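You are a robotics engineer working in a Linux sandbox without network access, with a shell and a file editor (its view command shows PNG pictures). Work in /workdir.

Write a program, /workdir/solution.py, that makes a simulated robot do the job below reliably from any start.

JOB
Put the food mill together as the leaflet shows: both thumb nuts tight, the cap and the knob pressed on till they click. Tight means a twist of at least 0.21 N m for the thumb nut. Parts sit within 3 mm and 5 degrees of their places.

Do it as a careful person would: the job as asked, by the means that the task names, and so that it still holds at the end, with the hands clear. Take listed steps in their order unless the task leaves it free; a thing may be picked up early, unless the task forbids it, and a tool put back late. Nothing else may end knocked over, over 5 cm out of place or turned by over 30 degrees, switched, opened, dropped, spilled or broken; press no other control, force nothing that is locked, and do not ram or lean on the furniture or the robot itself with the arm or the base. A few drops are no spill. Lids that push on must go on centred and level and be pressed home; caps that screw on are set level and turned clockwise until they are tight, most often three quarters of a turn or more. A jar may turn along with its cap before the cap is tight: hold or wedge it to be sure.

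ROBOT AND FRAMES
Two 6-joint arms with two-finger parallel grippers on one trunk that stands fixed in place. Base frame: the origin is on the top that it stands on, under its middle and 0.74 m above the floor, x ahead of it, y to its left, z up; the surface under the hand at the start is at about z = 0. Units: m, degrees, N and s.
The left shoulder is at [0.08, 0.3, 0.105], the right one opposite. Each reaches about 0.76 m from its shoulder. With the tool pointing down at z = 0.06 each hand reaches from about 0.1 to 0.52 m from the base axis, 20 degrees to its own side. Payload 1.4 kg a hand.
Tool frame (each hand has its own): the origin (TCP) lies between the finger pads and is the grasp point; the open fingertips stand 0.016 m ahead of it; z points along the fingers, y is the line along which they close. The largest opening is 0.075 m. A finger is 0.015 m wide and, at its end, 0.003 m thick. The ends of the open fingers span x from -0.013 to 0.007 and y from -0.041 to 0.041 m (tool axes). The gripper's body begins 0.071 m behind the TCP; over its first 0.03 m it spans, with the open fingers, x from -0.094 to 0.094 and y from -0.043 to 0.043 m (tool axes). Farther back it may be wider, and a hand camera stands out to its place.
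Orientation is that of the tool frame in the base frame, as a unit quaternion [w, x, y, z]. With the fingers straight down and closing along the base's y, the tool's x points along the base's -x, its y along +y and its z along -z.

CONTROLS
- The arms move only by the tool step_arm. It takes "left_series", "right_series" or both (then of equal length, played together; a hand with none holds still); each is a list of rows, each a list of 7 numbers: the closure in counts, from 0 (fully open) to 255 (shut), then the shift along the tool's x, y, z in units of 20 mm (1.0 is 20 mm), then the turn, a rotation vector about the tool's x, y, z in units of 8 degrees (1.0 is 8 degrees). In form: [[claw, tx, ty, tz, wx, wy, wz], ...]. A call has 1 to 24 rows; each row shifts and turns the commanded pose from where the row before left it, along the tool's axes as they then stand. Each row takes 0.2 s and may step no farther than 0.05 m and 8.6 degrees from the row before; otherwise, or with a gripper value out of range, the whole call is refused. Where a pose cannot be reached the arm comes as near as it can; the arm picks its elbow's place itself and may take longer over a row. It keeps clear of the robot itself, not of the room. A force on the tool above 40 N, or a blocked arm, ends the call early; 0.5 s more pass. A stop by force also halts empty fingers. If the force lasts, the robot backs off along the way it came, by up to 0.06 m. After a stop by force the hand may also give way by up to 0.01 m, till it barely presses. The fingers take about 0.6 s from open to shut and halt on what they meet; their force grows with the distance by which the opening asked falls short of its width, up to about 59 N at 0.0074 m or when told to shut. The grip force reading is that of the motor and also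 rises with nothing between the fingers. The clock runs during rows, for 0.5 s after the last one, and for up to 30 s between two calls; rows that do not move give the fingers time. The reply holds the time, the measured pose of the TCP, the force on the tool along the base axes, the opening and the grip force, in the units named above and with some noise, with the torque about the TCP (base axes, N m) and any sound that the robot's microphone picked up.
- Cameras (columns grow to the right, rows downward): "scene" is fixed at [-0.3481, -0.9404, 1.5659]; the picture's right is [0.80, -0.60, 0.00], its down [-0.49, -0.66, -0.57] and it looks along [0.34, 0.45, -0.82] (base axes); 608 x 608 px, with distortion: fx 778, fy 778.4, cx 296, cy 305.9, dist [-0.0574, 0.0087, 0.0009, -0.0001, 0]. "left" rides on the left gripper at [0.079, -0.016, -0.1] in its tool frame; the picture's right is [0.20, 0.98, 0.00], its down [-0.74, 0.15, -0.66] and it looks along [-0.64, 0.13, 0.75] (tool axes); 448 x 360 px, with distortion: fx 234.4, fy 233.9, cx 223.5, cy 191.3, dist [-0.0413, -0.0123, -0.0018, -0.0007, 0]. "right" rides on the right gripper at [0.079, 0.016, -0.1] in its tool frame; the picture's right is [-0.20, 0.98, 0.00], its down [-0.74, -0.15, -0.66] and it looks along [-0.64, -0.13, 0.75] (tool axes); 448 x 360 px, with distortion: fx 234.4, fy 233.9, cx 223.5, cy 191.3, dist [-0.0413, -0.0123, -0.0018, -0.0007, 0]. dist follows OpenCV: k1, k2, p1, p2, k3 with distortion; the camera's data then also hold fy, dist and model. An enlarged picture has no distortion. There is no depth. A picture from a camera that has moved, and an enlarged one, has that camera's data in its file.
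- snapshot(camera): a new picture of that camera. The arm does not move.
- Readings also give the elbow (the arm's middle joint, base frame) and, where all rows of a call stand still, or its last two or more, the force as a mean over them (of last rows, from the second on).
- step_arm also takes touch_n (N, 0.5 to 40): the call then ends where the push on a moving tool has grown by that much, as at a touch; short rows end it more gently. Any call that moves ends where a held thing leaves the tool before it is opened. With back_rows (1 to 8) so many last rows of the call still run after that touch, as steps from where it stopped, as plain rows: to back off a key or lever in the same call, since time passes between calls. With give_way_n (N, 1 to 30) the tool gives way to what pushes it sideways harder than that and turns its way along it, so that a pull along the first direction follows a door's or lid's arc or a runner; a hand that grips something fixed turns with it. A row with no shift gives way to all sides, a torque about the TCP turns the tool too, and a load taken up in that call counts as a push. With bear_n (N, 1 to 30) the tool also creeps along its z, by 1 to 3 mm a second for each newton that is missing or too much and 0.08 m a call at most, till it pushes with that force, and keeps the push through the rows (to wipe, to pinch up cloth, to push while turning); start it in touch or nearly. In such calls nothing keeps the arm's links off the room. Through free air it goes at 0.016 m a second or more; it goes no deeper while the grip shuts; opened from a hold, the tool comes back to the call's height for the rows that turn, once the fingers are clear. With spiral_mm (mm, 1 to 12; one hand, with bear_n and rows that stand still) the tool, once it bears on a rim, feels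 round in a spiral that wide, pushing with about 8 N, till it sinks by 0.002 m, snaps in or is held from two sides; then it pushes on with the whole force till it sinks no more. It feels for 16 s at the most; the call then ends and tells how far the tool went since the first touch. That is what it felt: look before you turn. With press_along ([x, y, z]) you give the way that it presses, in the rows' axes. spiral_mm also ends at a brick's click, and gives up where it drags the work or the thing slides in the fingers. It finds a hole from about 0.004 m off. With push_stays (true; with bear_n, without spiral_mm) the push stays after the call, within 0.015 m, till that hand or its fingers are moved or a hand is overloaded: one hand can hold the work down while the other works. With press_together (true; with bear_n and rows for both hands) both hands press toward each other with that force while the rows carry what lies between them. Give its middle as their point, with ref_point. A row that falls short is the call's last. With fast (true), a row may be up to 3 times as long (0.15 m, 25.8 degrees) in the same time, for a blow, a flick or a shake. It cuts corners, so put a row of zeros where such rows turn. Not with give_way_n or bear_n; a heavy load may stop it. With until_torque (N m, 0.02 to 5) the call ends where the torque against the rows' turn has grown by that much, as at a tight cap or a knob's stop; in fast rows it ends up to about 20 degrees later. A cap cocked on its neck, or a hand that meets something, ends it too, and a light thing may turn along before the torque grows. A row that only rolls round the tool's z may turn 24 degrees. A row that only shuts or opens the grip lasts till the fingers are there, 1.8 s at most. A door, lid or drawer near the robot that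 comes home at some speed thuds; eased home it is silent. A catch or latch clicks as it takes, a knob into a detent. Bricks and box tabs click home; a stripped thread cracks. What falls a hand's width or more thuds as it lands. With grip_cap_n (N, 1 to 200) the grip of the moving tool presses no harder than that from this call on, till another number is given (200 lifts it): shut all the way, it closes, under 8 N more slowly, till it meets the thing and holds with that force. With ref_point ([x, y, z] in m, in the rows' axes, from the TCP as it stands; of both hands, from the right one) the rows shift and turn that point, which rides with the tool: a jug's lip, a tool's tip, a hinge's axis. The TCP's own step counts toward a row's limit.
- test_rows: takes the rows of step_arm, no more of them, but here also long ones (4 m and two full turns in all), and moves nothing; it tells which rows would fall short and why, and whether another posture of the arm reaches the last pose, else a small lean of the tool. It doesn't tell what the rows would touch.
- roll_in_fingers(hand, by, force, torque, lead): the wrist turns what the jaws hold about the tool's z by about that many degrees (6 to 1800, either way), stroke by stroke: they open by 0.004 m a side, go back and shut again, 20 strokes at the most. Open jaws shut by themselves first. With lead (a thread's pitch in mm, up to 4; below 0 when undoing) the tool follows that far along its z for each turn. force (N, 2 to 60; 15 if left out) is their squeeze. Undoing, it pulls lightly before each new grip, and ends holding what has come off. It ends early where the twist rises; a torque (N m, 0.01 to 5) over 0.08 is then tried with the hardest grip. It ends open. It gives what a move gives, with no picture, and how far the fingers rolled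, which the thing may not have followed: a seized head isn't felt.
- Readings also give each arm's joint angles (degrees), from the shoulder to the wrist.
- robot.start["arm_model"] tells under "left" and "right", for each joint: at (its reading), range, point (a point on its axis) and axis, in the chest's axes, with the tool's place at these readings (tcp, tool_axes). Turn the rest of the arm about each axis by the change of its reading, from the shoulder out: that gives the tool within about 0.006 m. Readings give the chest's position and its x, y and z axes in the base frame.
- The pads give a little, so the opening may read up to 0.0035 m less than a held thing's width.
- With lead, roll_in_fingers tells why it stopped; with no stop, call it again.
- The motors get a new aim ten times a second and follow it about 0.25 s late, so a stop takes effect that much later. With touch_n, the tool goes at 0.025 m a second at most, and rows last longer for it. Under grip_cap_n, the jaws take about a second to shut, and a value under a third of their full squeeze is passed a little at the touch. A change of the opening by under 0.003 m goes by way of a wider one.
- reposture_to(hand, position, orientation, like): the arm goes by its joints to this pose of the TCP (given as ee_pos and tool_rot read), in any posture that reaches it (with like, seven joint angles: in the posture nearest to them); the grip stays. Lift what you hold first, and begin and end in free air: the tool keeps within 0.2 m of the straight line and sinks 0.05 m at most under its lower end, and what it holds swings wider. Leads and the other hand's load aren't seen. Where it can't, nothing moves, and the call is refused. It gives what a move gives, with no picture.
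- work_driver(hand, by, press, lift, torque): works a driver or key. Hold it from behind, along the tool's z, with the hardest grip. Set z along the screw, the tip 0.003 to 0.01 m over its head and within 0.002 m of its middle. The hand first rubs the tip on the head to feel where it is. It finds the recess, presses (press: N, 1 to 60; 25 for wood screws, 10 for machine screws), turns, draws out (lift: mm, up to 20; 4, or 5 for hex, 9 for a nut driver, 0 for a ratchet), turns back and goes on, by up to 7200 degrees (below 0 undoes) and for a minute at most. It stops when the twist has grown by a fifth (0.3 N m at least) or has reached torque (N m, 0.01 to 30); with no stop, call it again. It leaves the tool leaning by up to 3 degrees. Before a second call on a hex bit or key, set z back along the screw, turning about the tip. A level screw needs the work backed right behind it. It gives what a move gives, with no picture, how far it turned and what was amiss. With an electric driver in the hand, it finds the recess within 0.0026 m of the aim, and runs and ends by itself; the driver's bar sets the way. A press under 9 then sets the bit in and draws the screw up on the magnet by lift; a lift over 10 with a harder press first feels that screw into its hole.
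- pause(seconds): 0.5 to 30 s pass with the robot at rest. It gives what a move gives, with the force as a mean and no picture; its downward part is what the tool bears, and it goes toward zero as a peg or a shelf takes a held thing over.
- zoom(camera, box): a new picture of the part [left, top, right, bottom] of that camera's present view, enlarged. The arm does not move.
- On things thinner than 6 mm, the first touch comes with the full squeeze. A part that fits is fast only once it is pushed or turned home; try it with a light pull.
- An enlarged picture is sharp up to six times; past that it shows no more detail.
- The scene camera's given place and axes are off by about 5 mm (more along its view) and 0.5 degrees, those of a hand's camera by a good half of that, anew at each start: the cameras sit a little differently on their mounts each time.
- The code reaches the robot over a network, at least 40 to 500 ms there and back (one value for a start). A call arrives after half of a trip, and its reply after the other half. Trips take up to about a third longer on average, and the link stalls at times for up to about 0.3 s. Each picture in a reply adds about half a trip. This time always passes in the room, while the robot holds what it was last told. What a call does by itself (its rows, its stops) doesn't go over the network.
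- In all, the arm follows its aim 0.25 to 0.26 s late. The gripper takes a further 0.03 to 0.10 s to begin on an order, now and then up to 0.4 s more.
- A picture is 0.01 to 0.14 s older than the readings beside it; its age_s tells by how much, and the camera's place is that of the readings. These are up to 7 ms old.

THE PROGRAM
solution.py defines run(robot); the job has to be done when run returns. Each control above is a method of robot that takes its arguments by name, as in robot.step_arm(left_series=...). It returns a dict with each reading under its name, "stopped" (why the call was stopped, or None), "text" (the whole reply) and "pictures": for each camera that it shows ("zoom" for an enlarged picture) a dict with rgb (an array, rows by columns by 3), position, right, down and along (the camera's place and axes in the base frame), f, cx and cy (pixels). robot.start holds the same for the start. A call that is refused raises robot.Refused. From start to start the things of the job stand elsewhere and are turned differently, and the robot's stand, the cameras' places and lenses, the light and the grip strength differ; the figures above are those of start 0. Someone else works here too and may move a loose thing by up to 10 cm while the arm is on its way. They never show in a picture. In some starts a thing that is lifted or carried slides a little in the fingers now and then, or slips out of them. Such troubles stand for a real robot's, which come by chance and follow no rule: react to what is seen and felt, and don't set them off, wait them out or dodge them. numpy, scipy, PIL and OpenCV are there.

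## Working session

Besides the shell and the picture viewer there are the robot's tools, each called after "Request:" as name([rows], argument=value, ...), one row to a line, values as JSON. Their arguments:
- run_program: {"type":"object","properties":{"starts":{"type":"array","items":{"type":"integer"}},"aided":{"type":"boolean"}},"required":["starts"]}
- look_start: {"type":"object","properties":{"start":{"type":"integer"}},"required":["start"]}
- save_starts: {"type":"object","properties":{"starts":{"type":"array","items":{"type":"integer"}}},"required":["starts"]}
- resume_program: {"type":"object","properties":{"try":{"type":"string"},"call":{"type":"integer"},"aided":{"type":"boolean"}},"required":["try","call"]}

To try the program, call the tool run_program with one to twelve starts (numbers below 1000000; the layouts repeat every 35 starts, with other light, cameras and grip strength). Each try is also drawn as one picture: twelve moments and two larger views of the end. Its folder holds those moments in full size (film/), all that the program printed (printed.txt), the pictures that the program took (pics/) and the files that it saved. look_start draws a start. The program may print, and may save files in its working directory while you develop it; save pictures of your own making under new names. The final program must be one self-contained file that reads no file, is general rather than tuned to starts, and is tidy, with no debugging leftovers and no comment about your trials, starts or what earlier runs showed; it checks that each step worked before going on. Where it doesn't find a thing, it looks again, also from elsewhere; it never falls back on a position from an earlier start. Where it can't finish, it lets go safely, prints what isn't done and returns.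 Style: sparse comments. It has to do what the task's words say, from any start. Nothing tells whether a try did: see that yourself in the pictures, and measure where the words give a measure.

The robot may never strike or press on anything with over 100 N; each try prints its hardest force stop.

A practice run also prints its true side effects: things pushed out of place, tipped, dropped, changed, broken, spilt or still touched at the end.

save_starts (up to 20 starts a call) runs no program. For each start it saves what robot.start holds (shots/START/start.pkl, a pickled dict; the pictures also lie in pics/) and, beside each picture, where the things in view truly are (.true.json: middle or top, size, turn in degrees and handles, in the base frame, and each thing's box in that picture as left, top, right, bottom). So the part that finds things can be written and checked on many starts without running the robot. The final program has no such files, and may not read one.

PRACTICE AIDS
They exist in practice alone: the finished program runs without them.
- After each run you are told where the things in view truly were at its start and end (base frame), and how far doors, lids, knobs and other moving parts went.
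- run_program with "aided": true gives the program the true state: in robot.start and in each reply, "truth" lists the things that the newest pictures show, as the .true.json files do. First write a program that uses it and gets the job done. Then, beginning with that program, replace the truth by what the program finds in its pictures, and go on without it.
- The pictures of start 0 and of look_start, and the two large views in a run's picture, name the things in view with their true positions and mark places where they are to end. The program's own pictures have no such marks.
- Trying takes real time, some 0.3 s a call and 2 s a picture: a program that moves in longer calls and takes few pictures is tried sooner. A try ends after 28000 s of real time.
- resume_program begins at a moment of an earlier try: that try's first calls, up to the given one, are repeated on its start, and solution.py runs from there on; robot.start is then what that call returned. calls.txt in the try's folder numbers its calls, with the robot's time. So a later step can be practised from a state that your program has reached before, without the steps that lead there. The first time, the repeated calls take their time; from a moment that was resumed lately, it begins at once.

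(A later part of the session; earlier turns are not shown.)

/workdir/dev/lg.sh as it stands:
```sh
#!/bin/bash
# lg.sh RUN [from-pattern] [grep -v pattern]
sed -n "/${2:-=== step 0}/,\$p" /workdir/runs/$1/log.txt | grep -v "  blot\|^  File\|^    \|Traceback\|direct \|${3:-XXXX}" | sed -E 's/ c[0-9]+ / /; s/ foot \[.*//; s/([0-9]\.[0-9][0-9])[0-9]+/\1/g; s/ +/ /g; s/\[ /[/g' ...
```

Request:
run_program(starts=[26,27,28,29,30,31,32,33,34,37,45,51], aided=true)

```text
start 26: the program ran to its end; ended at 1814 s after 1084 calls; force stops 0; side effects: none; picture: runs/024_start26/film.png
truly, at the start (base frame, m): catch bowl middle [0.391, -0.527, 0.039], turned 94.0 degrees; spacer tube middle [0.272, -0.447, 0.064], turned -90.0 degrees; spacer tube middle [0.207, -0.447, 0.064], turned -90.0 degrees; mill hopper middle [0.38, 0.023, 0.046], turned -90.0 degrees; sieve disc middle [0.109, -0.129, 0.012], turned 141.0 degrees; mill paddle middle [0.143, 0.112, 0.053], turned 151.0 degrees; thrust bush middle [0.171, -0.709, 0.011], turned 176.0 degrees; mill bridge middle [0.412, -0.262, 0.031], turned -90.0 degrees; mill crank middle [0.393, -0.637, 0.042], turned 0.0 degrees; thumb nut middle [0.27, -0.684, 0.015], turned -160.0 degrees; thumb nut middle [0.141, -0.456, 0.009], turned -139.0 degrees; spindle cap middle [0.114, -0.586, 0.011], turned 108.0 degrees; crank knob middle [0.342, -0.69, 0.021], turned -119.0 degrees; red napkin middle [0.353, 0.262, 0.035]; blue tea towel middle [0.407, 0.294, 0.019]; linen basket middle [0.427, 0.273, 0.033], turned 0.0 degrees
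truly, at the end (base frame, m): catch bowl middle [0.257, -0.262, 0.051], turned -133.0 degrees; spacer tube middle [0.258, -0.16, 0.075], turned -14.0 degrees; spacer tube middle [0.257, -0.364, 0.075], turned -51.0 degrees; mill hopper middle [0.258, -0.262, 0.097], turned -90.0 degrees; sieve disc middle [0.257, -0.263, 0.082], turned 105.0 degrees; mill paddle middle [0.256, -0.263, 0.117], turned 88.0 degrees; thrust bush middle [0.257, -0.263, 0.113], turned -110.0 degrees; mill bridge middle [0.257, -0.262, 0.132], turned -90.0 degrees; mill crank middle [0.256, -0.232, 0.154], turned 90.0 degrees; thumb nut middle [0.257, -0.364, 0.146], turned -129.0 degrees; thumb nut middle [0.257, -0.16, 0.146], turned -143.0 degrees; spindle cap middle [0.256, -0.263, 0.16], turned 180.0 degrees; crank knob middle [0.256, -0.2, 0.169], turned -17.0 degrees; mill foot middle [0.257, -0.262, 0.085], turned -90.0 degrees; mill board middle [0.322, -0.262, 0.016], turned -90.0 degrees; red napkin middle [0.353, 0.262, 0.035]
The food mill is put together.

start 27: the program ran to its end; ended at 1984 s after 1260 calls; force stops 0; side effects: none; picture: runs/024_start27/film.png
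truly, at the start (base frame, m): catch bowl middle [0.392, -0.307, 0.039], turned -90.0 degrees; spacer tube middle [0.272, -0.247, 0.064], turned -90.0 degrees; spacer tube middle [0.207, -0.247, 0.064], turned -90.0 degrees; mill hopper middle [0.38, 0.223, 0.046], turned -90.0 degrees; sieve disc middle [0.232, 0.143, 0.028], turned -90.0 degrees; mill paddle middle [0.123, 0.112, 0.043], turned 96.0 degrees; thrust bush middle [0.463, -0.144, 0.03], turned 151.0 degrees; mill bridge middle [0.412, -0.062, 0.031], turned -90.0 degrees; mill crank middle [0.393, -0.437, 0.042], turned 0.0 degrees; thumb nut middle [0.131, -0.189, 0.009], turned -173.0 degrees; thumb nut middle [0.141, -0.315, 0.009], turned -107.0 degrees; spindle cap middle [0.192, -0.346, 0.025], turned -156.0 degrees; crank knob middle [0.164, -0.496, 0.021], turned 70.0 degrees; red napkin middle [0.353, 0.462, 0.035]; linen basket middle [0.427, 0.473, 0.033], turned 0.0 degrees; green dish cloth middle [0.489, 0.477, 0.032]
truly, at the end (base frame, m): catch bowl middle [0.257, -0.062, 0.051], turned -20.0 degrees; spacer tube middle [0.258, 0.04, 0.075], turned 8.0 degrees; spacer tube middle [0.257, -0.164, 0.075], turned -45.0 degrees; mill hopper middle [0.257, -0.063, 0.097], turned -90.0 degrees; sieve disc middle [0.257, -0.061, 0.082], turned -128.0 degrees; mill paddle middle [0.257, -0.061, 0.117], turned 90.0 degrees; thrust bush middle [0.257, -0.061, 0.113], turned -177.0 degrees; mill bridge middle [0.257, -0.063, 0.132], turned -91.0 degrees; mill crank middle [0.255, -0.03, 0.154], turned 93.0 degrees; thumb nut middle [0.257, 0.04, 0.146], turned -157.0 degrees; thumb nut middle [0.257, -0.164, 0.146], turned -73.0 degrees; spindle cap middle [0.257, -0.061, 0.16], turned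 -55.0 degrees; crank knob middle [0.254, 0.002, 0.169], turned -153.0 degrees; red napkin middle [0.353, 0.462, 0.035]; blue tea towel middle [0.407, 0.494, 0.019]; linen basket middle [0.427, 0.473, 0.033], turned 0.0 degrees
The food mill is put together.

start 28: the program ran to its end; ended at 1615 s after 928 calls; force stops 0; side effects: none; picture: runs/024_start28/film.png
truly, at the start (base frame, m): catch bowl middle [0.392, -0.507, 0.039], turned -90.0 degrees; spacer tube middle [0.272, -0.447, 0.064], turned -90.0 degrees; spacer tube middle [0.207, -0.447, 0.064], turned -90.0 degrees; mill hopper middle [0.38, 0.023, 0.046], turned -90.0 degrees; sieve disc middle [0.13, -0.06, 0.02], turned -147.0 degrees; mill paddle middle [0.212, 0.111, 0.06], turned 8.0 degrees; thrust bush middle [0.27, -0.645, 0.03], turned -17.0 degrees; mill bridge middle [0.412, -0.262, 0.031], turned -90.0 degrees; mill crank middle [0.392, -0.637, 0.042], turned 0.0 degrees; thumb nut middle [0.202, -0.731, 0.009], turned -132.0 degrees; thumb nut middle [0.137, -0.418, 0.009], turned -163.0 degrees; spindle cap middle [0.219, -0.504, 0.025], turned 77.0 degrees; crank knob middle [0.122, -0.527, 0.021], turned 104.0 degrees; blue tea towel middle [0.407, 0.294, 0.019]; red napkin middle [0.353, 0.262, 0.035]; linen basket middle [0.427, 0.273, 0.033], turned 0.0 degrees
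truly, at the end (base frame, m): catch bowl middle [0.257, -0.262, 0.051], turned 47.0 degrees; spacer tube middle [0.257, -0.16, 0.075], turned -18.0 degrees; spacer tube middle [0.256, -0.364, 0.075], turned -42.0 degrees; mill hopper middle [0.257, -0.262, 0.097], turned -90.0 degrees; sieve disc middle [0.256, -0.263, 0.082], turned -180.0 degrees; mill paddle middle [0.256, -0.263, 0.117], turned -91.0 degrees; thrust bush middle [0.256, -0.263, 0.113], turned 57.0 degrees; mill bridge middle [0.257, -0.261, 0.132], turned -90.0 degrees; mill crank middle [0.255, -0.232, 0.154], turned 91.0 degrees; thumb nut middle [0.257, -0.364, 0.146], turned -178.0 degrees; thumb nut middle [0.257, -0.16, 0.146], turned -177.0 degrees; spindle cap middle [0.256, -0.263, 0.16], turned 151.0 degrees; crank knob middle [0.254, -0.2, 0.169], turned -137.0 degrees; mill foot middle [0.257, -0.262, 0.085], turned -90.0 degrees; red napkin middle [0.353, 0.262, 0.035]; mill board middle [0.322, -0.262, 0.016], turned -90.0 degrees
The food mill is put together.

start 29: the program ran to its end; ended at 2279 s after 1216 calls; force stops 0; side effects: none; picture: runs/024_start29/film.png
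truly, at the start (base frame, m): catch bowl middle [0.374, -0.475, 0.039], turned -1.0 degrees; spacer tube middle [0.272, -0.447, 0.064], turned -90.0 degrees; spacer tube middle [0.207, -0.447, 0.064], turned -90.0 degrees; mill hopper middle [0.38, 0.023, 0.046], turned -90.0 degrees; sieve disc middle [0.169, -0.056, 0.028], turned -125.0 degrees; mill paddle middle [0.181, 0.084, 0.059], turned 66.0 degrees; thrust bush middle [0.445, -0.578, 0.03], turned 107.0 degrees; mill bridge middle [0.412, -0.262, 0.031], turned -90.0 degrees; mill crank middle [0.393, -0.637, 0.042], turned 0.0 degrees; thumb nut middle [0.214, -0.537, 0.025], turned -13.0 degrees; thumb nut middle [0.208, -0.661, 0.025], turned 102.0 degrees; spindle cap middle [0.411, -0.706, 0.009], turned 61.0 degrees; crank knob middle [0.141, -0.627, 0.021], turned -117.0 degrees; blue tea towel middle [0.407, 0.294, 0.019]; red napkin middle [0.353, 0.262, 0.035]; linen basket middle [0.427, 0.273, 0.033], turned 0.0 degrees
truly, at the end (base frame, m): catch bowl middle [0.257, -0.262, 0.051], turned 130.0 degrees; spacer tube middle [0.257, -0.159, 0.075], turned -28.0 degrees; spacer tube middle [0.257, -0.364, 0.075], turned -57.0 degrees; mill hopper middle [0.257, -0.261, 0.097], turned -90.0 degrees; sieve disc middle [0.255, -0.261, 0.082], turned -173.0 degrees; mill paddle middle [0.255, -0.261, 0.117], turned -41.0 degrees; thrust bush middle [0.255, -0.261, 0.113], turned 97.0 degrees; mill bridge middle [0.256, -0.262, 0.132], turned -90.0 degrees; mill crank middle [0.252, 0.0, 0.032], turned 30.0 degrees; thumb nut middle [0.257, -0.364, 0.146], turned 113.0 degrees; spindle cap middle [0.411, -0.706, 0.009], turned 61.0 degrees; crank knob middle [0.141, -0.627, 0.021], turned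 -117.0 degrees; mill foot middle [0.257, -0.262, 0.085], turned -90.0 degrees; red napkin middle [0.353, 0.262, 0.035]; mill board middle [0.322, -0.262, 0.016], turned -90.0 degrees; pitted date middle [0.239, 0.572, 0.019], turned -3.0 degrees
Not done: the crank could not be put on. Parts still to be put on: crank, knob, cap.

start 30: the program ran to its end; ended at 1294 s after 794 calls; force stops 0; side effects: none; picture: runs/024_start30/film.png
truly, at the start (base frame, m): catch bowl middle [0.392, -0.507, 0.039], turned -90.0 degrees; spacer tube middle [0.272, -0.447, 0.064], turned -90.0 degrees; spacer tube middle [0.207, -0.447, 0.064], turned -90.0 degrees; mill hopper middle [0.38, 0.023, 0.046], turned -90.0 degrees; sieve disc middle [0.232, -0.057, 0.028], turned -90.0 degrees; mill paddle middle [0.174, 0.081, 0.059], turned -146.0 degrees; thrust bush middle [0.234, -0.655, 0.03], turned 87.0 degrees; mill bridge middle [0.412, -0.262, 0.031], turned -90.0 degrees; mill crank middle [0.393, -0.637, 0.042], turned 0.0 degrees; thumb nut middle [0.155, -0.556, 0.014], turned 39.0 degrees; thumb nut middle [0.291, -0.654, 0.025], turned -84.0 degrees; spindle cap middle [0.341, -0.692, 0.009], turned -117.0 degrees; crank knob middle [0.188, -0.656, 0.037], turned -150.0 degrees; blue tea towel middle [0.407, 0.294, 0.019]; red napkin middle [0.353, 0.262, 0.035]; linen basket middle [0.427, 0.273, 0.033], turned 0.0 degrees
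truly, at the end (base frame, m): catch bowl middle [0.257, -0.263, 0.051], turned 43.0 degrees; spacer tube middle [0.258, -0.16, 0.076], turned -18.0 degrees; spacer tube middle [0.258, -0.364, 0.076], turned -89.0 degrees; mill hopper middle [0.257, -0.263, 0.098], turned -90.0 degrees; sieve disc middle [0.256, -0.263, 0.083], turned -127.0 degrees; mill paddle middle [0.256, -0.263, 0.117], turned -89.0 degrees; thrust bush middle [0.256, -0.264, 0.113], turned -76.0 degrees; mill bridge middle [0.257, -0.262, 0.132], turned -91.0 degrees; mill crank middle [0.393, -0.637, 0.042], turned 0.0 degrees; thumb nut middle [0.257, -0.16, 0.153], turned -173.0 degrees; thumb nut middle [0.291, -0.654, 0.025], turned -84.0 degrees; spindle cap middle [0.341, -0.692, 0.009], turned -117.0 degrees; crank knob middle [0.188, -0.655, 0.037], turned -149.0 degrees; mill foot middle [0.257, -0.262, 0.085], turned -90.0 degrees; mill board middle [0.322, -0.262, 0.016], turned -90.0 degrees; red napkin middle [0.353, 0.262, 0.035]
Not done: a thumb nut is not tight. Parts still to be put on: nut, crank, knob, cap.

start 31: the program ran to its end; ended at 1941 s after 1049 calls; force stops 0; side effects: none; picture: runs/024_start31/film.png
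truly, at the start (base frame, m): catch bowl middle [0.392, -0.507, 0.039], turned -90.0 degrees; spacer tube middle [0.272, -0.447, 0.064], turned -90.0 degrees; spacer tube middle [0.207, -0.447, 0.064], turned -90.0 degrees; mill hopper middle [0.38, 0.023, 0.046], turned -90.0 degrees; sieve disc middle [0.133, -0.029, 0.021], turned -84.0 degrees; mill paddle middle [0.125, 0.116, 0.046], turned 56.0 degrees; thrust bush middle [0.257, -0.701, 0.014], turned 12.0 degrees; mill bridge middle [0.412, -0.262, 0.031], turned -90.0 degrees; mill crank middle [0.393, -0.637, 0.042], turned 0.0 degrees; thumb nut middle [0.146, -0.431, 0.015], turned 91.0 degrees; thumb nut middle [0.172, -0.528, 0.025], turned 175.0 degrees; spindle cap middle [0.345, -0.697, 0.009], turned 174.0 degrees; crank knob middle [0.255, -0.594, 0.037], turned -154.0 degrees; blue tea towel middle [0.407, 0.294, 0.019]; red napkin middle [0.353, 0.262, 0.035]; linen basket middle [0.427, 0.273, 0.033], turned 0.0 degrees
truly, at the end (base frame, m): catch bowl middle [0.257, -0.262, 0.051], turned 41.0 degrees; spacer tube middle [0.256, -0.16, 0.075], turned -20.0 degrees; spacer tube middle [0.257, -0.364, 0.075], turned -59.0 degrees; mill hopper middle [0.256, -0.262, 0.097], turned -90.0 degrees; sieve disc middle [0.255, -0.262, 0.082], turned -180.0 degrees; mill paddle middle [0.255, -0.261, 0.117], turned 1.0 degrees; thrust bush middle [0.255, -0.262, 0.113], turned 74.0 degrees; mill bridge middle [0.256, -0.263, 0.132], turned -90.0 degrees; mill crank middle [0.254, -0.23, 0.154], turned 92.0 degrees; thumb nut middle [0.257, -0.16, 0.146], turned -104.0 degrees; thumb nut middle [0.257, -0.364, 0.146], turned -175.0 degrees; spindle cap middle [0.255, -0.261, 0.16], turned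 -104.0 degrees; crank knob middle [0.253, -0.198, 0.169], turned -62.0 degrees; mill foot middle [0.257, -0.262, 0.085], turned -90.0 degrees; red napkin middle [0.353, 0.262, 0.035]; mill board middle [0.322, -0.262, 0.016], turned -90.0 degrees
The food mill is put together.

start 32: the program ran to its end; ended at 2056 s after 1044 calls; force stops 0; side effects: none; picture: runs/024_start32/film.png
truly, at the start (base frame, m): catch bowl middle [0.392, -0.207, 0.039], turned -90.0 degrees; spacer tube middle [0.207, -0.147, 0.064], turned -90.0 degrees; mill hopper middle [0.38, 0.323, 0.046], turned -90.0 degrees; sieve disc middle [0.232, 0.243, 0.028], turned -90.0 degrees; mill paddle middle [0.218, 0.479, 0.051], turned 110.0 degrees; thrust bush middle [0.259, -0.366, 0.03], turned 162.0 degrees; mill bridge middle [0.412, 0.038, 0.031], turned -90.0 degrees; mill crank middle [0.393, -0.337, 0.042], turned 0.0 degrees; thumb nut middle [0.345, -0.433, 0.009], turned 79.0 degrees; thumb nut middle [0.174, -0.321, 0.025], turned -59.0 degrees; spindle cap middle [0.276, -0.423, 0.009], turned -1.0 degrees; crank knob middle [0.133, -0.217, 0.015], turned 98.0 degrees; yellow t-shirt middle [0.608, -0.29, 0.039]; shirt basket middle [0.599, -0.3, 0.033], turned -90.0 degrees; red napkin middle [0.353, 0.562, 0.035]; mill board middle [0.322, 0.038, 0.016], turned -90.0 degrees
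truly, at the end (base frame, m): catch bowl middle [0.257, 0.038, 0.051], turned -31.0 degrees; spacer tube middle [0.257, -0.064, 0.075], turned -84.0 degrees; mill hopper middle [0.256, 0.038, 0.097], turned -90.0 degrees; sieve disc middle [0.256, 0.039, 0.082], turned -145.0 degrees; mill paddle middle [0.256, 0.039, 0.117], turned -28.0 degrees; thrust bush middle [0.256, 0.039, 0.113], turned -121.0 degrees; mill bridge middle [0.256, 0.037, 0.132], turned -90.0 degrees; mill crank middle [0.27, 0.067, 0.153], turned 66.0 degrees; thumb nut middle [0.257, -0.064, 0.146], turned 102.0 degrees; thumb nut middle [0.257, 0.14, 0.146], turned 95.0 degrees; spindle cap middle [0.256, 0.039, 0.16], turned 75.0 degrees; crank knob middle [0.284, 0.096, 0.168], turned -12.0 degrees; red napkin middle [0.353, 0.562, 0.035]; blue tea towel middle [0.407, 0.594, 0.019]; mill foot middle [0.257, 0.038, 0.085], turned -90.0 degrees; linen basket middle [0.427, 0.573, 0.033], turned 0.0 degrees
The food mill is put together.

start 33: the program ran to its end; ended at 2413 s after 1315 calls; force stops 0; side effects: none; picture: runs/024_start33/film.png
truly, at the start (base frame, m): catch bowl middle [0.392, -0.207, 0.039], turned -90.0 degrees; spacer tube middle [0.207, -0.147, 0.064], turned -90.0 degrees; mill hopper middle [0.38, 0.323, 0.046], turned -90.0 degrees; sieve disc middle [0.195, 0.243, 0.028], turned -14.0 degrees; mill paddle middle [0.134, 0.41, 0.051], turned 140.0 degrees; thrust bush middle [0.306, -0.321, 0.03], turned -112.0 degrees; mill bridge middle [0.412, 0.038, 0.031], turned -90.0 degrees; mill crank middle [0.393, -0.337, 0.042], turned 0.0 degrees; thumb nut middle [0.256, -0.297, 0.025], turned 119.0 degrees; thumb nut middle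 [0.363, 0.041, 0.025], turned 167.0 degrees; spindle cap middle [0.434, -0.404, 0.009], turned -106.0 degrees; crank knob middle [0.245, -0.397, 0.021], turned 144.0 degrees; yellow t-shirt middle [0.608, -0.29, 0.039]; shirt basket middle [0.599, -0.3, 0.033], turned -90.0 degrees; red napkin middle [0.353, 0.562, 0.035]; mill board middle [0.322, 0.038, 0.016], turned -90.0 degrees
truly, at the end (base frame, m): catch bowl middle [0.257, 0.038, 0.051], turned -10.0 degrees; spacer tube middle [0.257, -0.064, 0.075], turned -97.0 degrees; mill hopper middle [0.257, 0.039, 0.097], turned -90.0 degrees; sieve disc middle [0.258, 0.04, 0.082], turned -91.0 degrees; mill paddle middle [0.259, 0.041, 0.117], turned 5.0 degrees; thrust bush middle [0.258, 0.041, 0.113], turned -59.0 degrees; mill bridge middle [0.257, 0.039, 0.132], turned -90.0 degrees; mill crank middle [0.253, 0.071, 0.154], turned 100.0 degrees; thumb nut middle [0.257, -0.064, 0.146], turned -143.0 degrees; thumb nut middle [0.257, 0.14, 0.146], turned -68.0 degrees; spindle cap middle [0.259, 0.041, 0.16], turned -47.0 degrees; crank knob middle [0.247, 0.102, 0.169], turned -85.0 degrees; red napkin middle [0.353, 0.562, 0.035]; blue tea towel middle [0.407, 0.594, 0.019]; linen basket middle [0.427, 0.573, 0.033], turned 0.0 degrees; mill foot middle [0.257, 0.038, 0.085], turned -90.0 degrees
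The food mill is put together.

start 34: the program ran to its end; ended at 1499 s after 889 calls; force stops 1, the hardest at 40 N; side effects: none; picture: runs/024_start34/film.png
truly, at the start (base frame, m): catch bowl middle [0.392, -0.507, 0.039], turned -90.0 degrees; spacer tube middle [0.272, -0.447, 0.064], turned -90.0 degrees; spacer tube middle [0.207, -0.447, 0.064], turned -90.0 degrees; mill hopper middle [0.38, 0.023, 0.046], turned -90.0 degrees; sieve disc middle [0.149, -0.053, 0.023], turned -156.0 degrees; mill paddle middle [0.127, 0.1, 0.045], turned -98.0 degrees; thrust bush middle [0.133, -0.545, 0.014], turned 63.0 degrees; mill bridge middle [0.412, -0.262, 0.031], turned -90.0 degrees; mill crank middle [0.393, -0.637, 0.042], turned 0.0 degrees; thumb nut middle [0.198, -0.64, 0.025], turned -85.0 degrees; thumb nut middle [0.28, -0.74, 0.009], turned 75.0 degrees; spindle cap middle [0.316, -0.654, 0.025], turned 166.0 degrees; crank knob middle [0.352, -0.707, 0.021], turned -141.0 degrees; red napkin middle [0.353, 0.262, 0.035]; blue tea towel middle [0.407, 0.294, 0.019]; linen basket middle [0.427, 0.273, 0.033], turned 0.0 degrees
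truly, at the end (base frame, m): catch bowl middle [0.257, -0.261, 0.051], turned 45.0 degrees; spacer tube middle [0.257, -0.16, 0.075], turned -20.0 degrees; spacer tube middle [0.257, -0.364, 0.075], turned -49.0 degrees; mill hopper middle [0.257, -0.262, 0.097], turned -90.0 degrees; sieve disc middle [0.256, -0.263, 0.082], turned 157.0 degrees; mill paddle middle [0.257, -0.262, 0.117], turned 175.0 degrees; thrust bush middle [0.257, -0.262, 0.113], turned 150.0 degrees; mill bridge middle [0.257, -0.263, 0.132], turned -90.0 degrees; mill crank middle [0.263, -0.232, 0.154], turned 79.0 degrees; thumb nut middle [0.257, -0.16, 0.146], turned -56.0 degrees; thumb nut middle [0.257, -0.364, 0.146], turned -159.0 degrees; spindle cap middle [0.257, -0.262, 0.16], turned -114.0 degrees; crank knob middle [0.269, -0.201, 0.169], turned -48.0 degrees; mill foot middle [0.257, -0.262, 0.085], turned -90.0 degrees; mill board middle [0.322, -0.262, 0.016], turned -90.0 degrees; red napkin middle [0.353, 0.262, 0.035]
The food mill is put together.

start 37: the program ran to its end; ended at 1835 s after 988 calls; force stops 0; side effects: none; picture: runs/024_start37/film.png
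truly, at the start (base frame, m): catch bowl middle [0.392, -0.207, 0.039], turned -90.0 degrees; spacer tube middle [0.272, -0.147, 0.064], turned -90.0 degrees; spacer tube middle [0.207, -0.147, 0.064], turned -90.0 degrees; mill hopper middle [0.38, 0.323, 0.046], turned -90.0 degrees; sieve disc middle [0.195, 0.293, 0.028], turned 144.0 degrees; mill paddle middle [0.166, 0.473, 0.044], turned 171.0 degrees; thrust bush middle [0.124, -0.242, 0.014], turned 110.0 degrees; mill bridge middle [0.412, 0.038, 0.031], turned -90.0 degrees; mill crank middle [0.393, -0.337, 0.042], turned 0.0 degrees; thumb nut middle [0.474, -0.029, 0.025], turned -168.0 degrees; thumb nut middle [0.402, -0.109, 0.025], turned 2.0 degrees; spindle cap middle [0.23, -0.366, 0.025], turned -170.0 degrees; crank knob middle [0.108, -0.122, 0.021], turned -177.0 degrees; yellow t-shirt middle [0.608, -0.29, 0.039]; shirt basket middle [0.599, -0.3, 0.033], turned -90.0 degrees; red napkin middle [0.353, 0.562, 0.035]
truly, at the end (base frame, m): catch bowl middle [0.257, 0.038, 0.051], turned -6.0 degrees; spacer tube middle [0.257, 0.14, 0.075], turned -71.0 degrees; spacer tube middle [0.257, -0.063, 0.075], turned -101.0 degrees; mill hopper middle [0.258, 0.039, 0.097], turned -90.0 degrees; sieve disc middle [0.257, 0.04, 0.082], turned 52.0 degrees; mill paddle middle [0.257, 0.04, 0.117], turned 91.0 degrees; thrust bush middle [0.256, 0.041, 0.113], turned -125.0 degrees; mill bridge middle [0.257, 0.039, 0.132], turned -90.0 degrees; mill crank middle [0.255, 0.071, 0.154], turned 92.0 degrees; thumb nut middle [0.257, 0.14, 0.146], turned 165.0 degrees; thumb nut middle [0.257, -0.064, 0.146], turned -129.0 degrees; spindle cap middle [0.257, 0.04, 0.16], turned -48.0 degrees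; crank knob middle [0.254, 0.103, 0.169], turned -116.0 degrees; red napkin middle [0.353, 0.562, 0.035]; blue tea towel middle [0.407, 0.594, 0.019]; linen basket middle [0.427, 0.573, 0.033], turned 0.0 degrees
The food mill is put together.

start 45: the program ran to its end; ended at 1889 s after 1021 calls; force stops 0; side effects: none; picture: runs/024_start45/film.png
truly, at the start (base frame, m): catch bowl middle [0.392, -0.507, 0.039], turned -90.0 degrees; spacer tube middle [0.272, -0.447, 0.064], turned -90.0 degrees; spacer tube middle [0.207, -0.447, 0.064], turned -90.0 degrees; mill hopper middle [0.38, 0.023, 0.046], turned -90.0 degrees; sieve disc middle [0.136, -0.054, 0.021], turned 113.0 degrees; mill paddle middle [0.188, 0.146, 0.059], turned 171.0 degrees; thrust bush middle [0.443, -0.718, 0.014], turned 177.0 degrees; mill bridge middle [0.412, -0.262, 0.031], turned -90.0 degrees; mill crank middle [0.393, -0.637, 0.042], turned 0.0 degrees; thumb nut middle [0.474, -0.256, 0.025], turned 53.0 degrees; thumb nut middle [0.139, -0.461, 0.015], turned 84.0 degrees; spindle cap middle [0.421, -0.408, 0.025], turned -140.0 degrees; crank knob middle [0.235, -0.74, 0.021], turned 39.0 degrees; blue tea towel middle [0.407, 0.294, 0.019]; red napkin middle [0.353, 0.262, 0.035]; linen basket middle [0.427, 0.273, 0.033], turned 0.0 degrees
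truly, at the end (base frame, m): catch bowl middle [0.257, -0.262, 0.051], turned 41.0 degrees; spacer tube middle [0.258, -0.159, 0.075], turned -25.0 degrees; spacer tube middle [0.257, -0.364, 0.075], turned -52.0 degrees; mill hopper middle [0.257, -0.261, 0.097], turned -90.0 degrees; sieve disc middle [0.257, -0.262, 0.082], turned 81.0 degrees; mill paddle middle [0.257, -0.262, 0.117], turned 97.0 degrees; thrust bush middle [0.258, -0.262, 0.113], turned -112.0 degrees; mill bridge middle [0.257, -0.262, 0.132], turned -90.0 degrees; mill crank middle [0.249, -0.233, 0.154], turned 106.0 degrees; thumb nut middle [0.257, -0.16, 0.146], turned -56.0 degrees; thumb nut middle [0.257, -0.364, 0.146], turned -132.0 degrees; spindle cap middle [0.257, -0.262, 0.16], turned -146.0 degrees; crank knob middle [0.239, -0.202, 0.169], turned 143.0 degrees; mill foot middle [0.257, -0.262, 0.085], turned -90.0 degrees; mill board middle [0.322, -0.262, 0.016], turned -90.0 degrees; red napkin middle [0.353, 0.262, 0.035]
The food mill is put together.

start 51: the program ran to its end; ended at 1730 s after 948 calls; force stops 0; side effects: none; picture: runs/024_start51/film.png
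truly, at the start (base frame, m): catch bowl middle [0.392, -0.507, 0.039], turned -90.0 degrees; spacer tube middle [0.272, -0.447, 0.064], turned -90.0 degrees; mill hopper middle [0.407, 0.0, 0.046], turned 86.0 degrees; sieve disc middle [0.136, -0.069, 0.021], turned -11.0 degrees; mill paddle middle [0.12, 0.132, 0.046], turned -143.0 degrees; thrust bush middle [0.259, -0.639, 0.03], turned -19.0 degrees; mill bridge middle [0.412, -0.262, 0.031], turned -90.0 degrees; mill crank middle [0.393, -0.637, 0.042], turned 0.0 degrees; thumb nut middle [0.19, -0.608, 0.025], turned 27.0 degrees; thumb nut middle [0.206, -0.717, 0.009], turned 4.0 degrees; crank knob middle [0.346, -0.735, 0.021], turned -87.0 degrees; red napkin middle [0.353, 0.262, 0.035]; blue tea towel middle [0.407, 0.294, 0.019]; linen basket middle [0.427, 0.273, 0.033], turned 0.0 degrees; green dish cloth middle [0.489, 0.277, 0.032]; mill board middle [0.322, -0.262, 0.016], turned -90.0 degrees
truly, at the end (base frame, m): catch bowl middle [0.257, -0.262, 0.051], turned 33.0 degrees; spacer tube middle [0.258, -0.16, 0.075], turned -23.0 degrees; spacer tube middle [0.256, -0.364, 0.075], turned -57.0 degrees; mill hopper middle [0.257, -0.262, 0.097], turned 89.0 degrees; sieve disc middle [0.257, -0.262, 0.082], turned -60.0 degrees; mill paddle middle [0.258, -0.261, 0.117], turned 179.0 degrees; thrust bush middle [0.258, -0.262, 0.113], turned 48.0 degrees; mill bridge middle [0.257, -0.263, 0.132], turned -90.0 degrees; mill crank middle [0.257, -0.231, 0.154], turned 90.0 degrees; thumb nut middle [0.257, -0.16, 0.146], turned 84.0 degrees; thumb nut middle [0.257, -0.364, 0.146], turned 109.0 degrees; spindle cap middle [0.258, -0.262, 0.16], turned 15.0 degrees; crank knob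 middle [0.257, -0.199, 0.169], turned 2.0 degrees; mill foot middle [0.257, -0.262, 0.085], turned -90.0 degrees; mill board middle [0.322, -0.262, 0.016], turned -90.0 degrees; red napkin middle [0.353, 0.262, 0.035]
The food mill is put together.
```

```bash
cd /workdir; for s in 26 27 28 29 30 31 32 33 34 37 45 51; do echo "== $s"; grep -h "TROUBLE\|stopped: [^t]\|HEARD thud\|HEARD pop\|REFUSED\|CRASH\|GAVE\|stopped: the [^t]" runs/024_start$s/log.txt | cut -c1-120 | awk '{ $1=""; $3=""; print }' | head -24; done
```

```text
== 26
 #303  TROUBLE the hopper is no longer where it was
 #733  stopped: stopped in row 3 (right hand): the torque grew by the amount asked; the commanded pose is now t
 #904  stopped: stopped in row 14 (right hand): the torque grew by the amount asked; the commanded pose is now
== 27
 #163  TROUBLE the tube is not well seated
 #563  TROUBLE the bridge is no longer where it was
 #635  TROUBLE the bridge cannot be lined up with its seat
 #827  stopped: stopped in row 3 (left hand): the torque grew by the amount asked; the commanded pose is now th
 #849  stopped: stopped in row 2 (left hand): the torque grew by the amount asked; the commanded pose is now th
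 #954  stopped: stopped in row 8 (right hand): the torque grew by the amount asked; the commanded pose is now t
 #985  stopped: stopped in row 8 (right hand): the torque grew by the amount asked; the commanded pose is now t
 #1014  stopped: stopped in row 8 (right hand): the torque grew by the amount asked; the commanded pose is now
 #1052  stopped: stopped in row 14 (right hand): the torque grew by the amount asked; the commanded pose is now
 #1074  stopped: stopped in row 2 (right hand): the torque grew by the amount asked; the commanded pose is now
 #1107  TROUBLE the crank has slipped out of the fingers
== 28
 #616  stopped: stopped in row 10 (right hand): the torque grew by the amount asked; the commanded pose is now
 #637  stopped: stopped in row 3 (right hand): the torque grew by the amount asked; the commanded pose is now t
 #767  stopped: stopped in row 6 (right hand): the torque grew by the amount asked; the commanded pose is now t
 #786  stopped: stopped in row 3 (right hand): the torque grew by the amount asked; the commanded pose is now t
== 29
 #625  stopped: stopped in row 9 (right hand): the torque grew by the amount asked; the commanded pose is now t
 #764  stopped: stopped in row 8 (right hand): the torque grew by the amount asked; the commanded pose is now t
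 #784  stopped: stopped in row 3 (right hand): the torque grew by the amount asked; the commanded pose is now t
 #839  TROUBLE the crank is not well seated
 #886  TROUBLE the crank is not well seated
 #939  TROUBLE the crank is not well seated
 #1050  TROUBLE the crank is not well seated
 #1144  TROUBLE there is no way to grasp the crank
 #1150  TROUBLE there is no way to grasp the crank
 #1155  TROUBLE there is no way to grasp the crank
 #1214  GAVE UP the crank could not be put on
== 30
 #151  TROUBLE the tube is no longer where it was
 #268  TROUBLE the hopper is no longer where it was
 #412  TROUBLE the paddle is no longer where it was
 #515  TROUBLE the fingers are blocked at the bush
 #530  TROUBLE the fingers are blocked at the bush
 #546  TROUBLE the fingers are blocked at the bush
 #678  TROUBLE the nut is no longer where it was
 #694  TROUBLE the fingers are blocked at the nut
 #752  TROUBLE the fingers missed the nut
 #763  TROUBLE the fingers missed the nut
 #775  stopped: stopped in row 4 (right hand): the torque grew by the amount asked; the commanded pose is now t
 #779  TROUBLE the fingers missed the nut
 #791  TROUBLE the fingers missed the nut
 #793  GAVE UP a thumb nut is not tight
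== 31
 #299  TROUBLE the sieve is no longer where it was
 #719  stopped: stopped in row 3 (right hand): the torque grew by the amount asked; the commanded pose is now t
 #740  stopped: stopped in row 2 (right hand): the torque grew by the amount asked; the commanded pose is now t
 #894  stopped: stopped in row 12 (right hand): the torque grew by the amount asked; the commanded pose is now
 #914  stopped: stopped in row 3 (right hand): the torque grew by the amount asked; the commanded pose is now t
== 32
 #140  TROUBLE the tube is not well seated
 #706  stopped: stopped in row 3 (left hand): the torque grew by the amount asked; the commanded pose is now th
 #726  stopped: stopped in row 3 (left hand): the torque grew by the amount asked; the commanded pose is now th
 #829  stopped: stopped in row 4 (right hand): the torque grew by the amount asked; the commanded pose is now t
 #849  stopped: stopped in row 3 (right hand): the torque grew by the amount asked; the commanded pose is now t
 #1015  TROUBLE the cap does not click home
== 33
 #676  TROUBLE the nut is no longer where it was
 #686  TROUBLE the nut is no longer where it was
 #696  TROUBLE the nut is no longer where it was
 #706  TROUBLE the nut is no longer where it was
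 #761  TROUBLE the nut cannot be lined up with its seat
 #805  TROUBLE the nut cannot be lined up with its seat
 #946  stopped: stopped in row 3 (left hand): the torque grew by the amount asked; the commanded pose is now th
 #966  stopped: stopped in row 3 (left hand): the torque grew by the amount asked; the commanded pose is now th
 #1102  stopped: stopped in row 5 (right hand): the torque grew by the amount asked; the commanded pose is now
 #1221  TROUBLE the knob cannot be lined up with its seat
 #1288  TROUBLE the cap does not click home
== 34
 #500  TROUBLE the nut is no longer where it was
 #606  stopped: stopped in row 3 (right hand): the torque grew by the amount asked; the commanded pose is now t
 #739  stopped: stopped in row 3 (right hand): the torque grew by the amount asked; the commanded pose is now t
 #800  stopped: stopped in row 2 (right hand): the force on the tool passed its limit at 40 N (the readings are
== 37
 #647  stopped: stopped in row 14 (left hand): the torque grew by the amount asked; the commanded pose is now t
 #668  stopped: stopped in row 3 (left hand): the torque grew by the amount asked; the commanded pose is now th
 #786  stopped: stopped in row 3 (right hand): the torque grew by the amount asked; the commanded pose is now t
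 #807  stopped: stopped in row 3 (right hand): the torque grew by the amount asked; the commanded pose is now t
 #958  TROUBLE the cap does not click home
== 45
 #650  stopped: stopped in row 4 (right hand): the torque grew by the amount asked; the commanded pose is now t
 #806  stopped: stopped in row 3 (right hand): the torque grew by the amount asked; the commanded pose is now t
 #846  stopped: stopped in row 6 (right hand): the held thing left the tool; the commanded pose is now the meas
 #846  TROUBLE the right hand lost what it held
 #874  TROUBLE the seat of the crank is out of reach
 #881  TROUBLE the seat of the crank is out of reach
== 51
 #368  stopped: stopped in row 11 (right hand): the held thing left the tool; the commanded pose is now the mea
 #368  TROUBLE the right hand lost what it held
 #645  stopped: stopped in row 18 (right hand): the torque grew by the amount asked; the commanded pose is now
 #667  stopped: stopped in row 2 (right hand): the torque grew by the amount asked; the commanded pose is now t
 #780  stopped: stopped in row 16 (right hand): the torque grew by the amount asked; the commanded pose is now
 #801  stopped: stopped in row 3 (right hand): the torque grew by the amount asked; the commanded pose is now t
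```

```bash
cd /workdir; W=150 dev/lg.sh 024_start30 "step 8" "stack\|direct" | head -90
```

```text
1064.5 #663 === step 8 nut
1084.3 #673 scan nut [0.15 -0.56 0.01] 0.76 [0.15 -0.55 0.02] 0.36 [0.15 -0.56 0.01] 0.22 [0.15 -0.57 0.00] 0.25 0.75
1084.3 #673 inspect nut 0.75 [0.15 -0.56 0.01] [2.35 -2.78 6.65] 50.95
1084.3 #673 ground [3.16 5.19]
1084.3 #673 plan nut 4.39 right True pitch 0.00 False None
1095.2 #678 pregrasp nut 0.26 [5.64 4.49 0.09] [5.10]
1095.2 #678 TROUBLE the nut is no longer where it was 
1102.8 #684 scan nut [0.15 -0.55 0.02] 0.37 [0.15 -0.55 0.02] 0.61 [0.15 -0.55 0.02] 0.25 [0.15 -0.56 0.01] 0.20 0.60
1102.8 #684 inspect nut 0.60 [0.15 -0.55 0.02] [-1.00 7.24 4.19 ] 51.50
1102.8 #684 ground [7.60 7.60]
1102.8 #684 plan nut 4.43 right True pitch 0.00 False None
1112.0 #688 pregrasp nut 0.75 [1.92 -2.56 0.03] [-1.01]
1119.7 #693 at grasp [-2.04 -1.02 6.73] [-12.3 -3.8 15.4]
1122.2 #694 TROUBLE the fingers are blocked at the nut 
1129.0 #701 inspect nut 0.82 [0.15 -0.56 0.01] [-1.62 -1.83 -4.35 ] 35.50
1129.0 #701 ground [5.01 5.01]
1129.0 #701 plan nut 4.02 right True pitch 0.00 False None
1137.1 #705 pregrasp nut 0.71 [1.16 1.31 0.00] [0.28]
1143.8 #709 at grasp [-1.30 -0.95 3.25] [-9.3 3.4 10.5]
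1145.0 #710 gripped 29.10 [0.08 5.34 4.09]
1148.9 #713 in hand nut 0.83 moved [-0.13 0.89 -0.73] [-0.13 3.95 1.71] [-0.17]
1167.8 #722 measure nut [1, 1] 0.79 0.71 moved [0.91 1.06 -0.02] [0.24 0.27 0.90] st [-1.4 -0.6 -1.9]
1171.4 #726 measure nut [1, 1] 0.79 0.70 moved [0.43 0.03 -0.26] [0.00 -0.06 0.42] st [-0.4 -1. -2.2]
1173.2 #727 line up 0.91 [6.84] settled 0.18
1175.9 #728 slid 7.80 16.02 [1. -0.5] [0.7 0.4 7.5]
1180.3 #731 pecked 16.02 [-0.4 0.4] [-0.4 0.4 19.2]
1182.9 #732 slid 8.02 7.49 [-1. -0.1] [2.1 1.9 2.6]
1182.9 #734 measure nut [1, 1] 0.77 0.68 moved [0.41 -0.11 -0.19] [0.05 -0.55 0.23] st [0.3 -0.2 -2.2]
1182.9 #734 reached 7.09
1187.5 #738 measure nut [1, 1] 0.95 0.68 moved [-0.98 0.81 0.00] [0.30 0.19 -0.90] st [-0.3 1. -2.8]
1187.5 #738 seated? nut 0.95 0.30 [7.46] 0.78
1198.3 #744 measure nut [1] 0.96 0.74 moved [-1.04 0.32 -0.77] [-1.07 -0.51 -0.02] st [-2.1 0.8 -2.1]
1198.3 #744 stroke right 33
1215.1 #752 TROUBLE the fingers missed the nut
1225.3 #758 measure nut [1] 0.97 0.76 moved [-0.64 -1.87 -1.64] [-0.20 0.08 -1.00] st [-0.5 -0.3 -1.8]
1225.3 #758 stroke right 29
1236.0 #763 TROUBLE the fingers missed the nut
1245.4 #769 measure nut [1] 0.93 0.81 moved [0.52 -0.20 -1.68] [-0.31 -0.06 0.08] st [-0.2 0.2 -2.1]
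1245.4 #769 stroke right 25
1259.5 #775 stopped: stopped in row 4 (right hand): the torque grew by the amount asked; the commanded pose is now the measured one
1259.5 #775 turned [0. -0.9 22. ] 0.19 nut [257. -160. 153.] yaw -171.0 tilt 0 z [0.14, 0.16] ; nut [291. -654. 25.] yaw -84.0 tilt 0 z [0.01, 0.03]
1265.0 #779 TROUBLE the fingers missed the nut
1271.1 #785 measure nut [1] 0.97 0.84 moved [-0.31 1.43 -1.82] [-0.03 0.13 2.23] st [-2.1 0.6 -2.6]
1271.1 #785 stroke right 22
1286.1 #791 TROUBLE the fingers missed the nut
1289.8 #793 GAVE UP a thumb nut is not tight 
1294.2 #794 END
```

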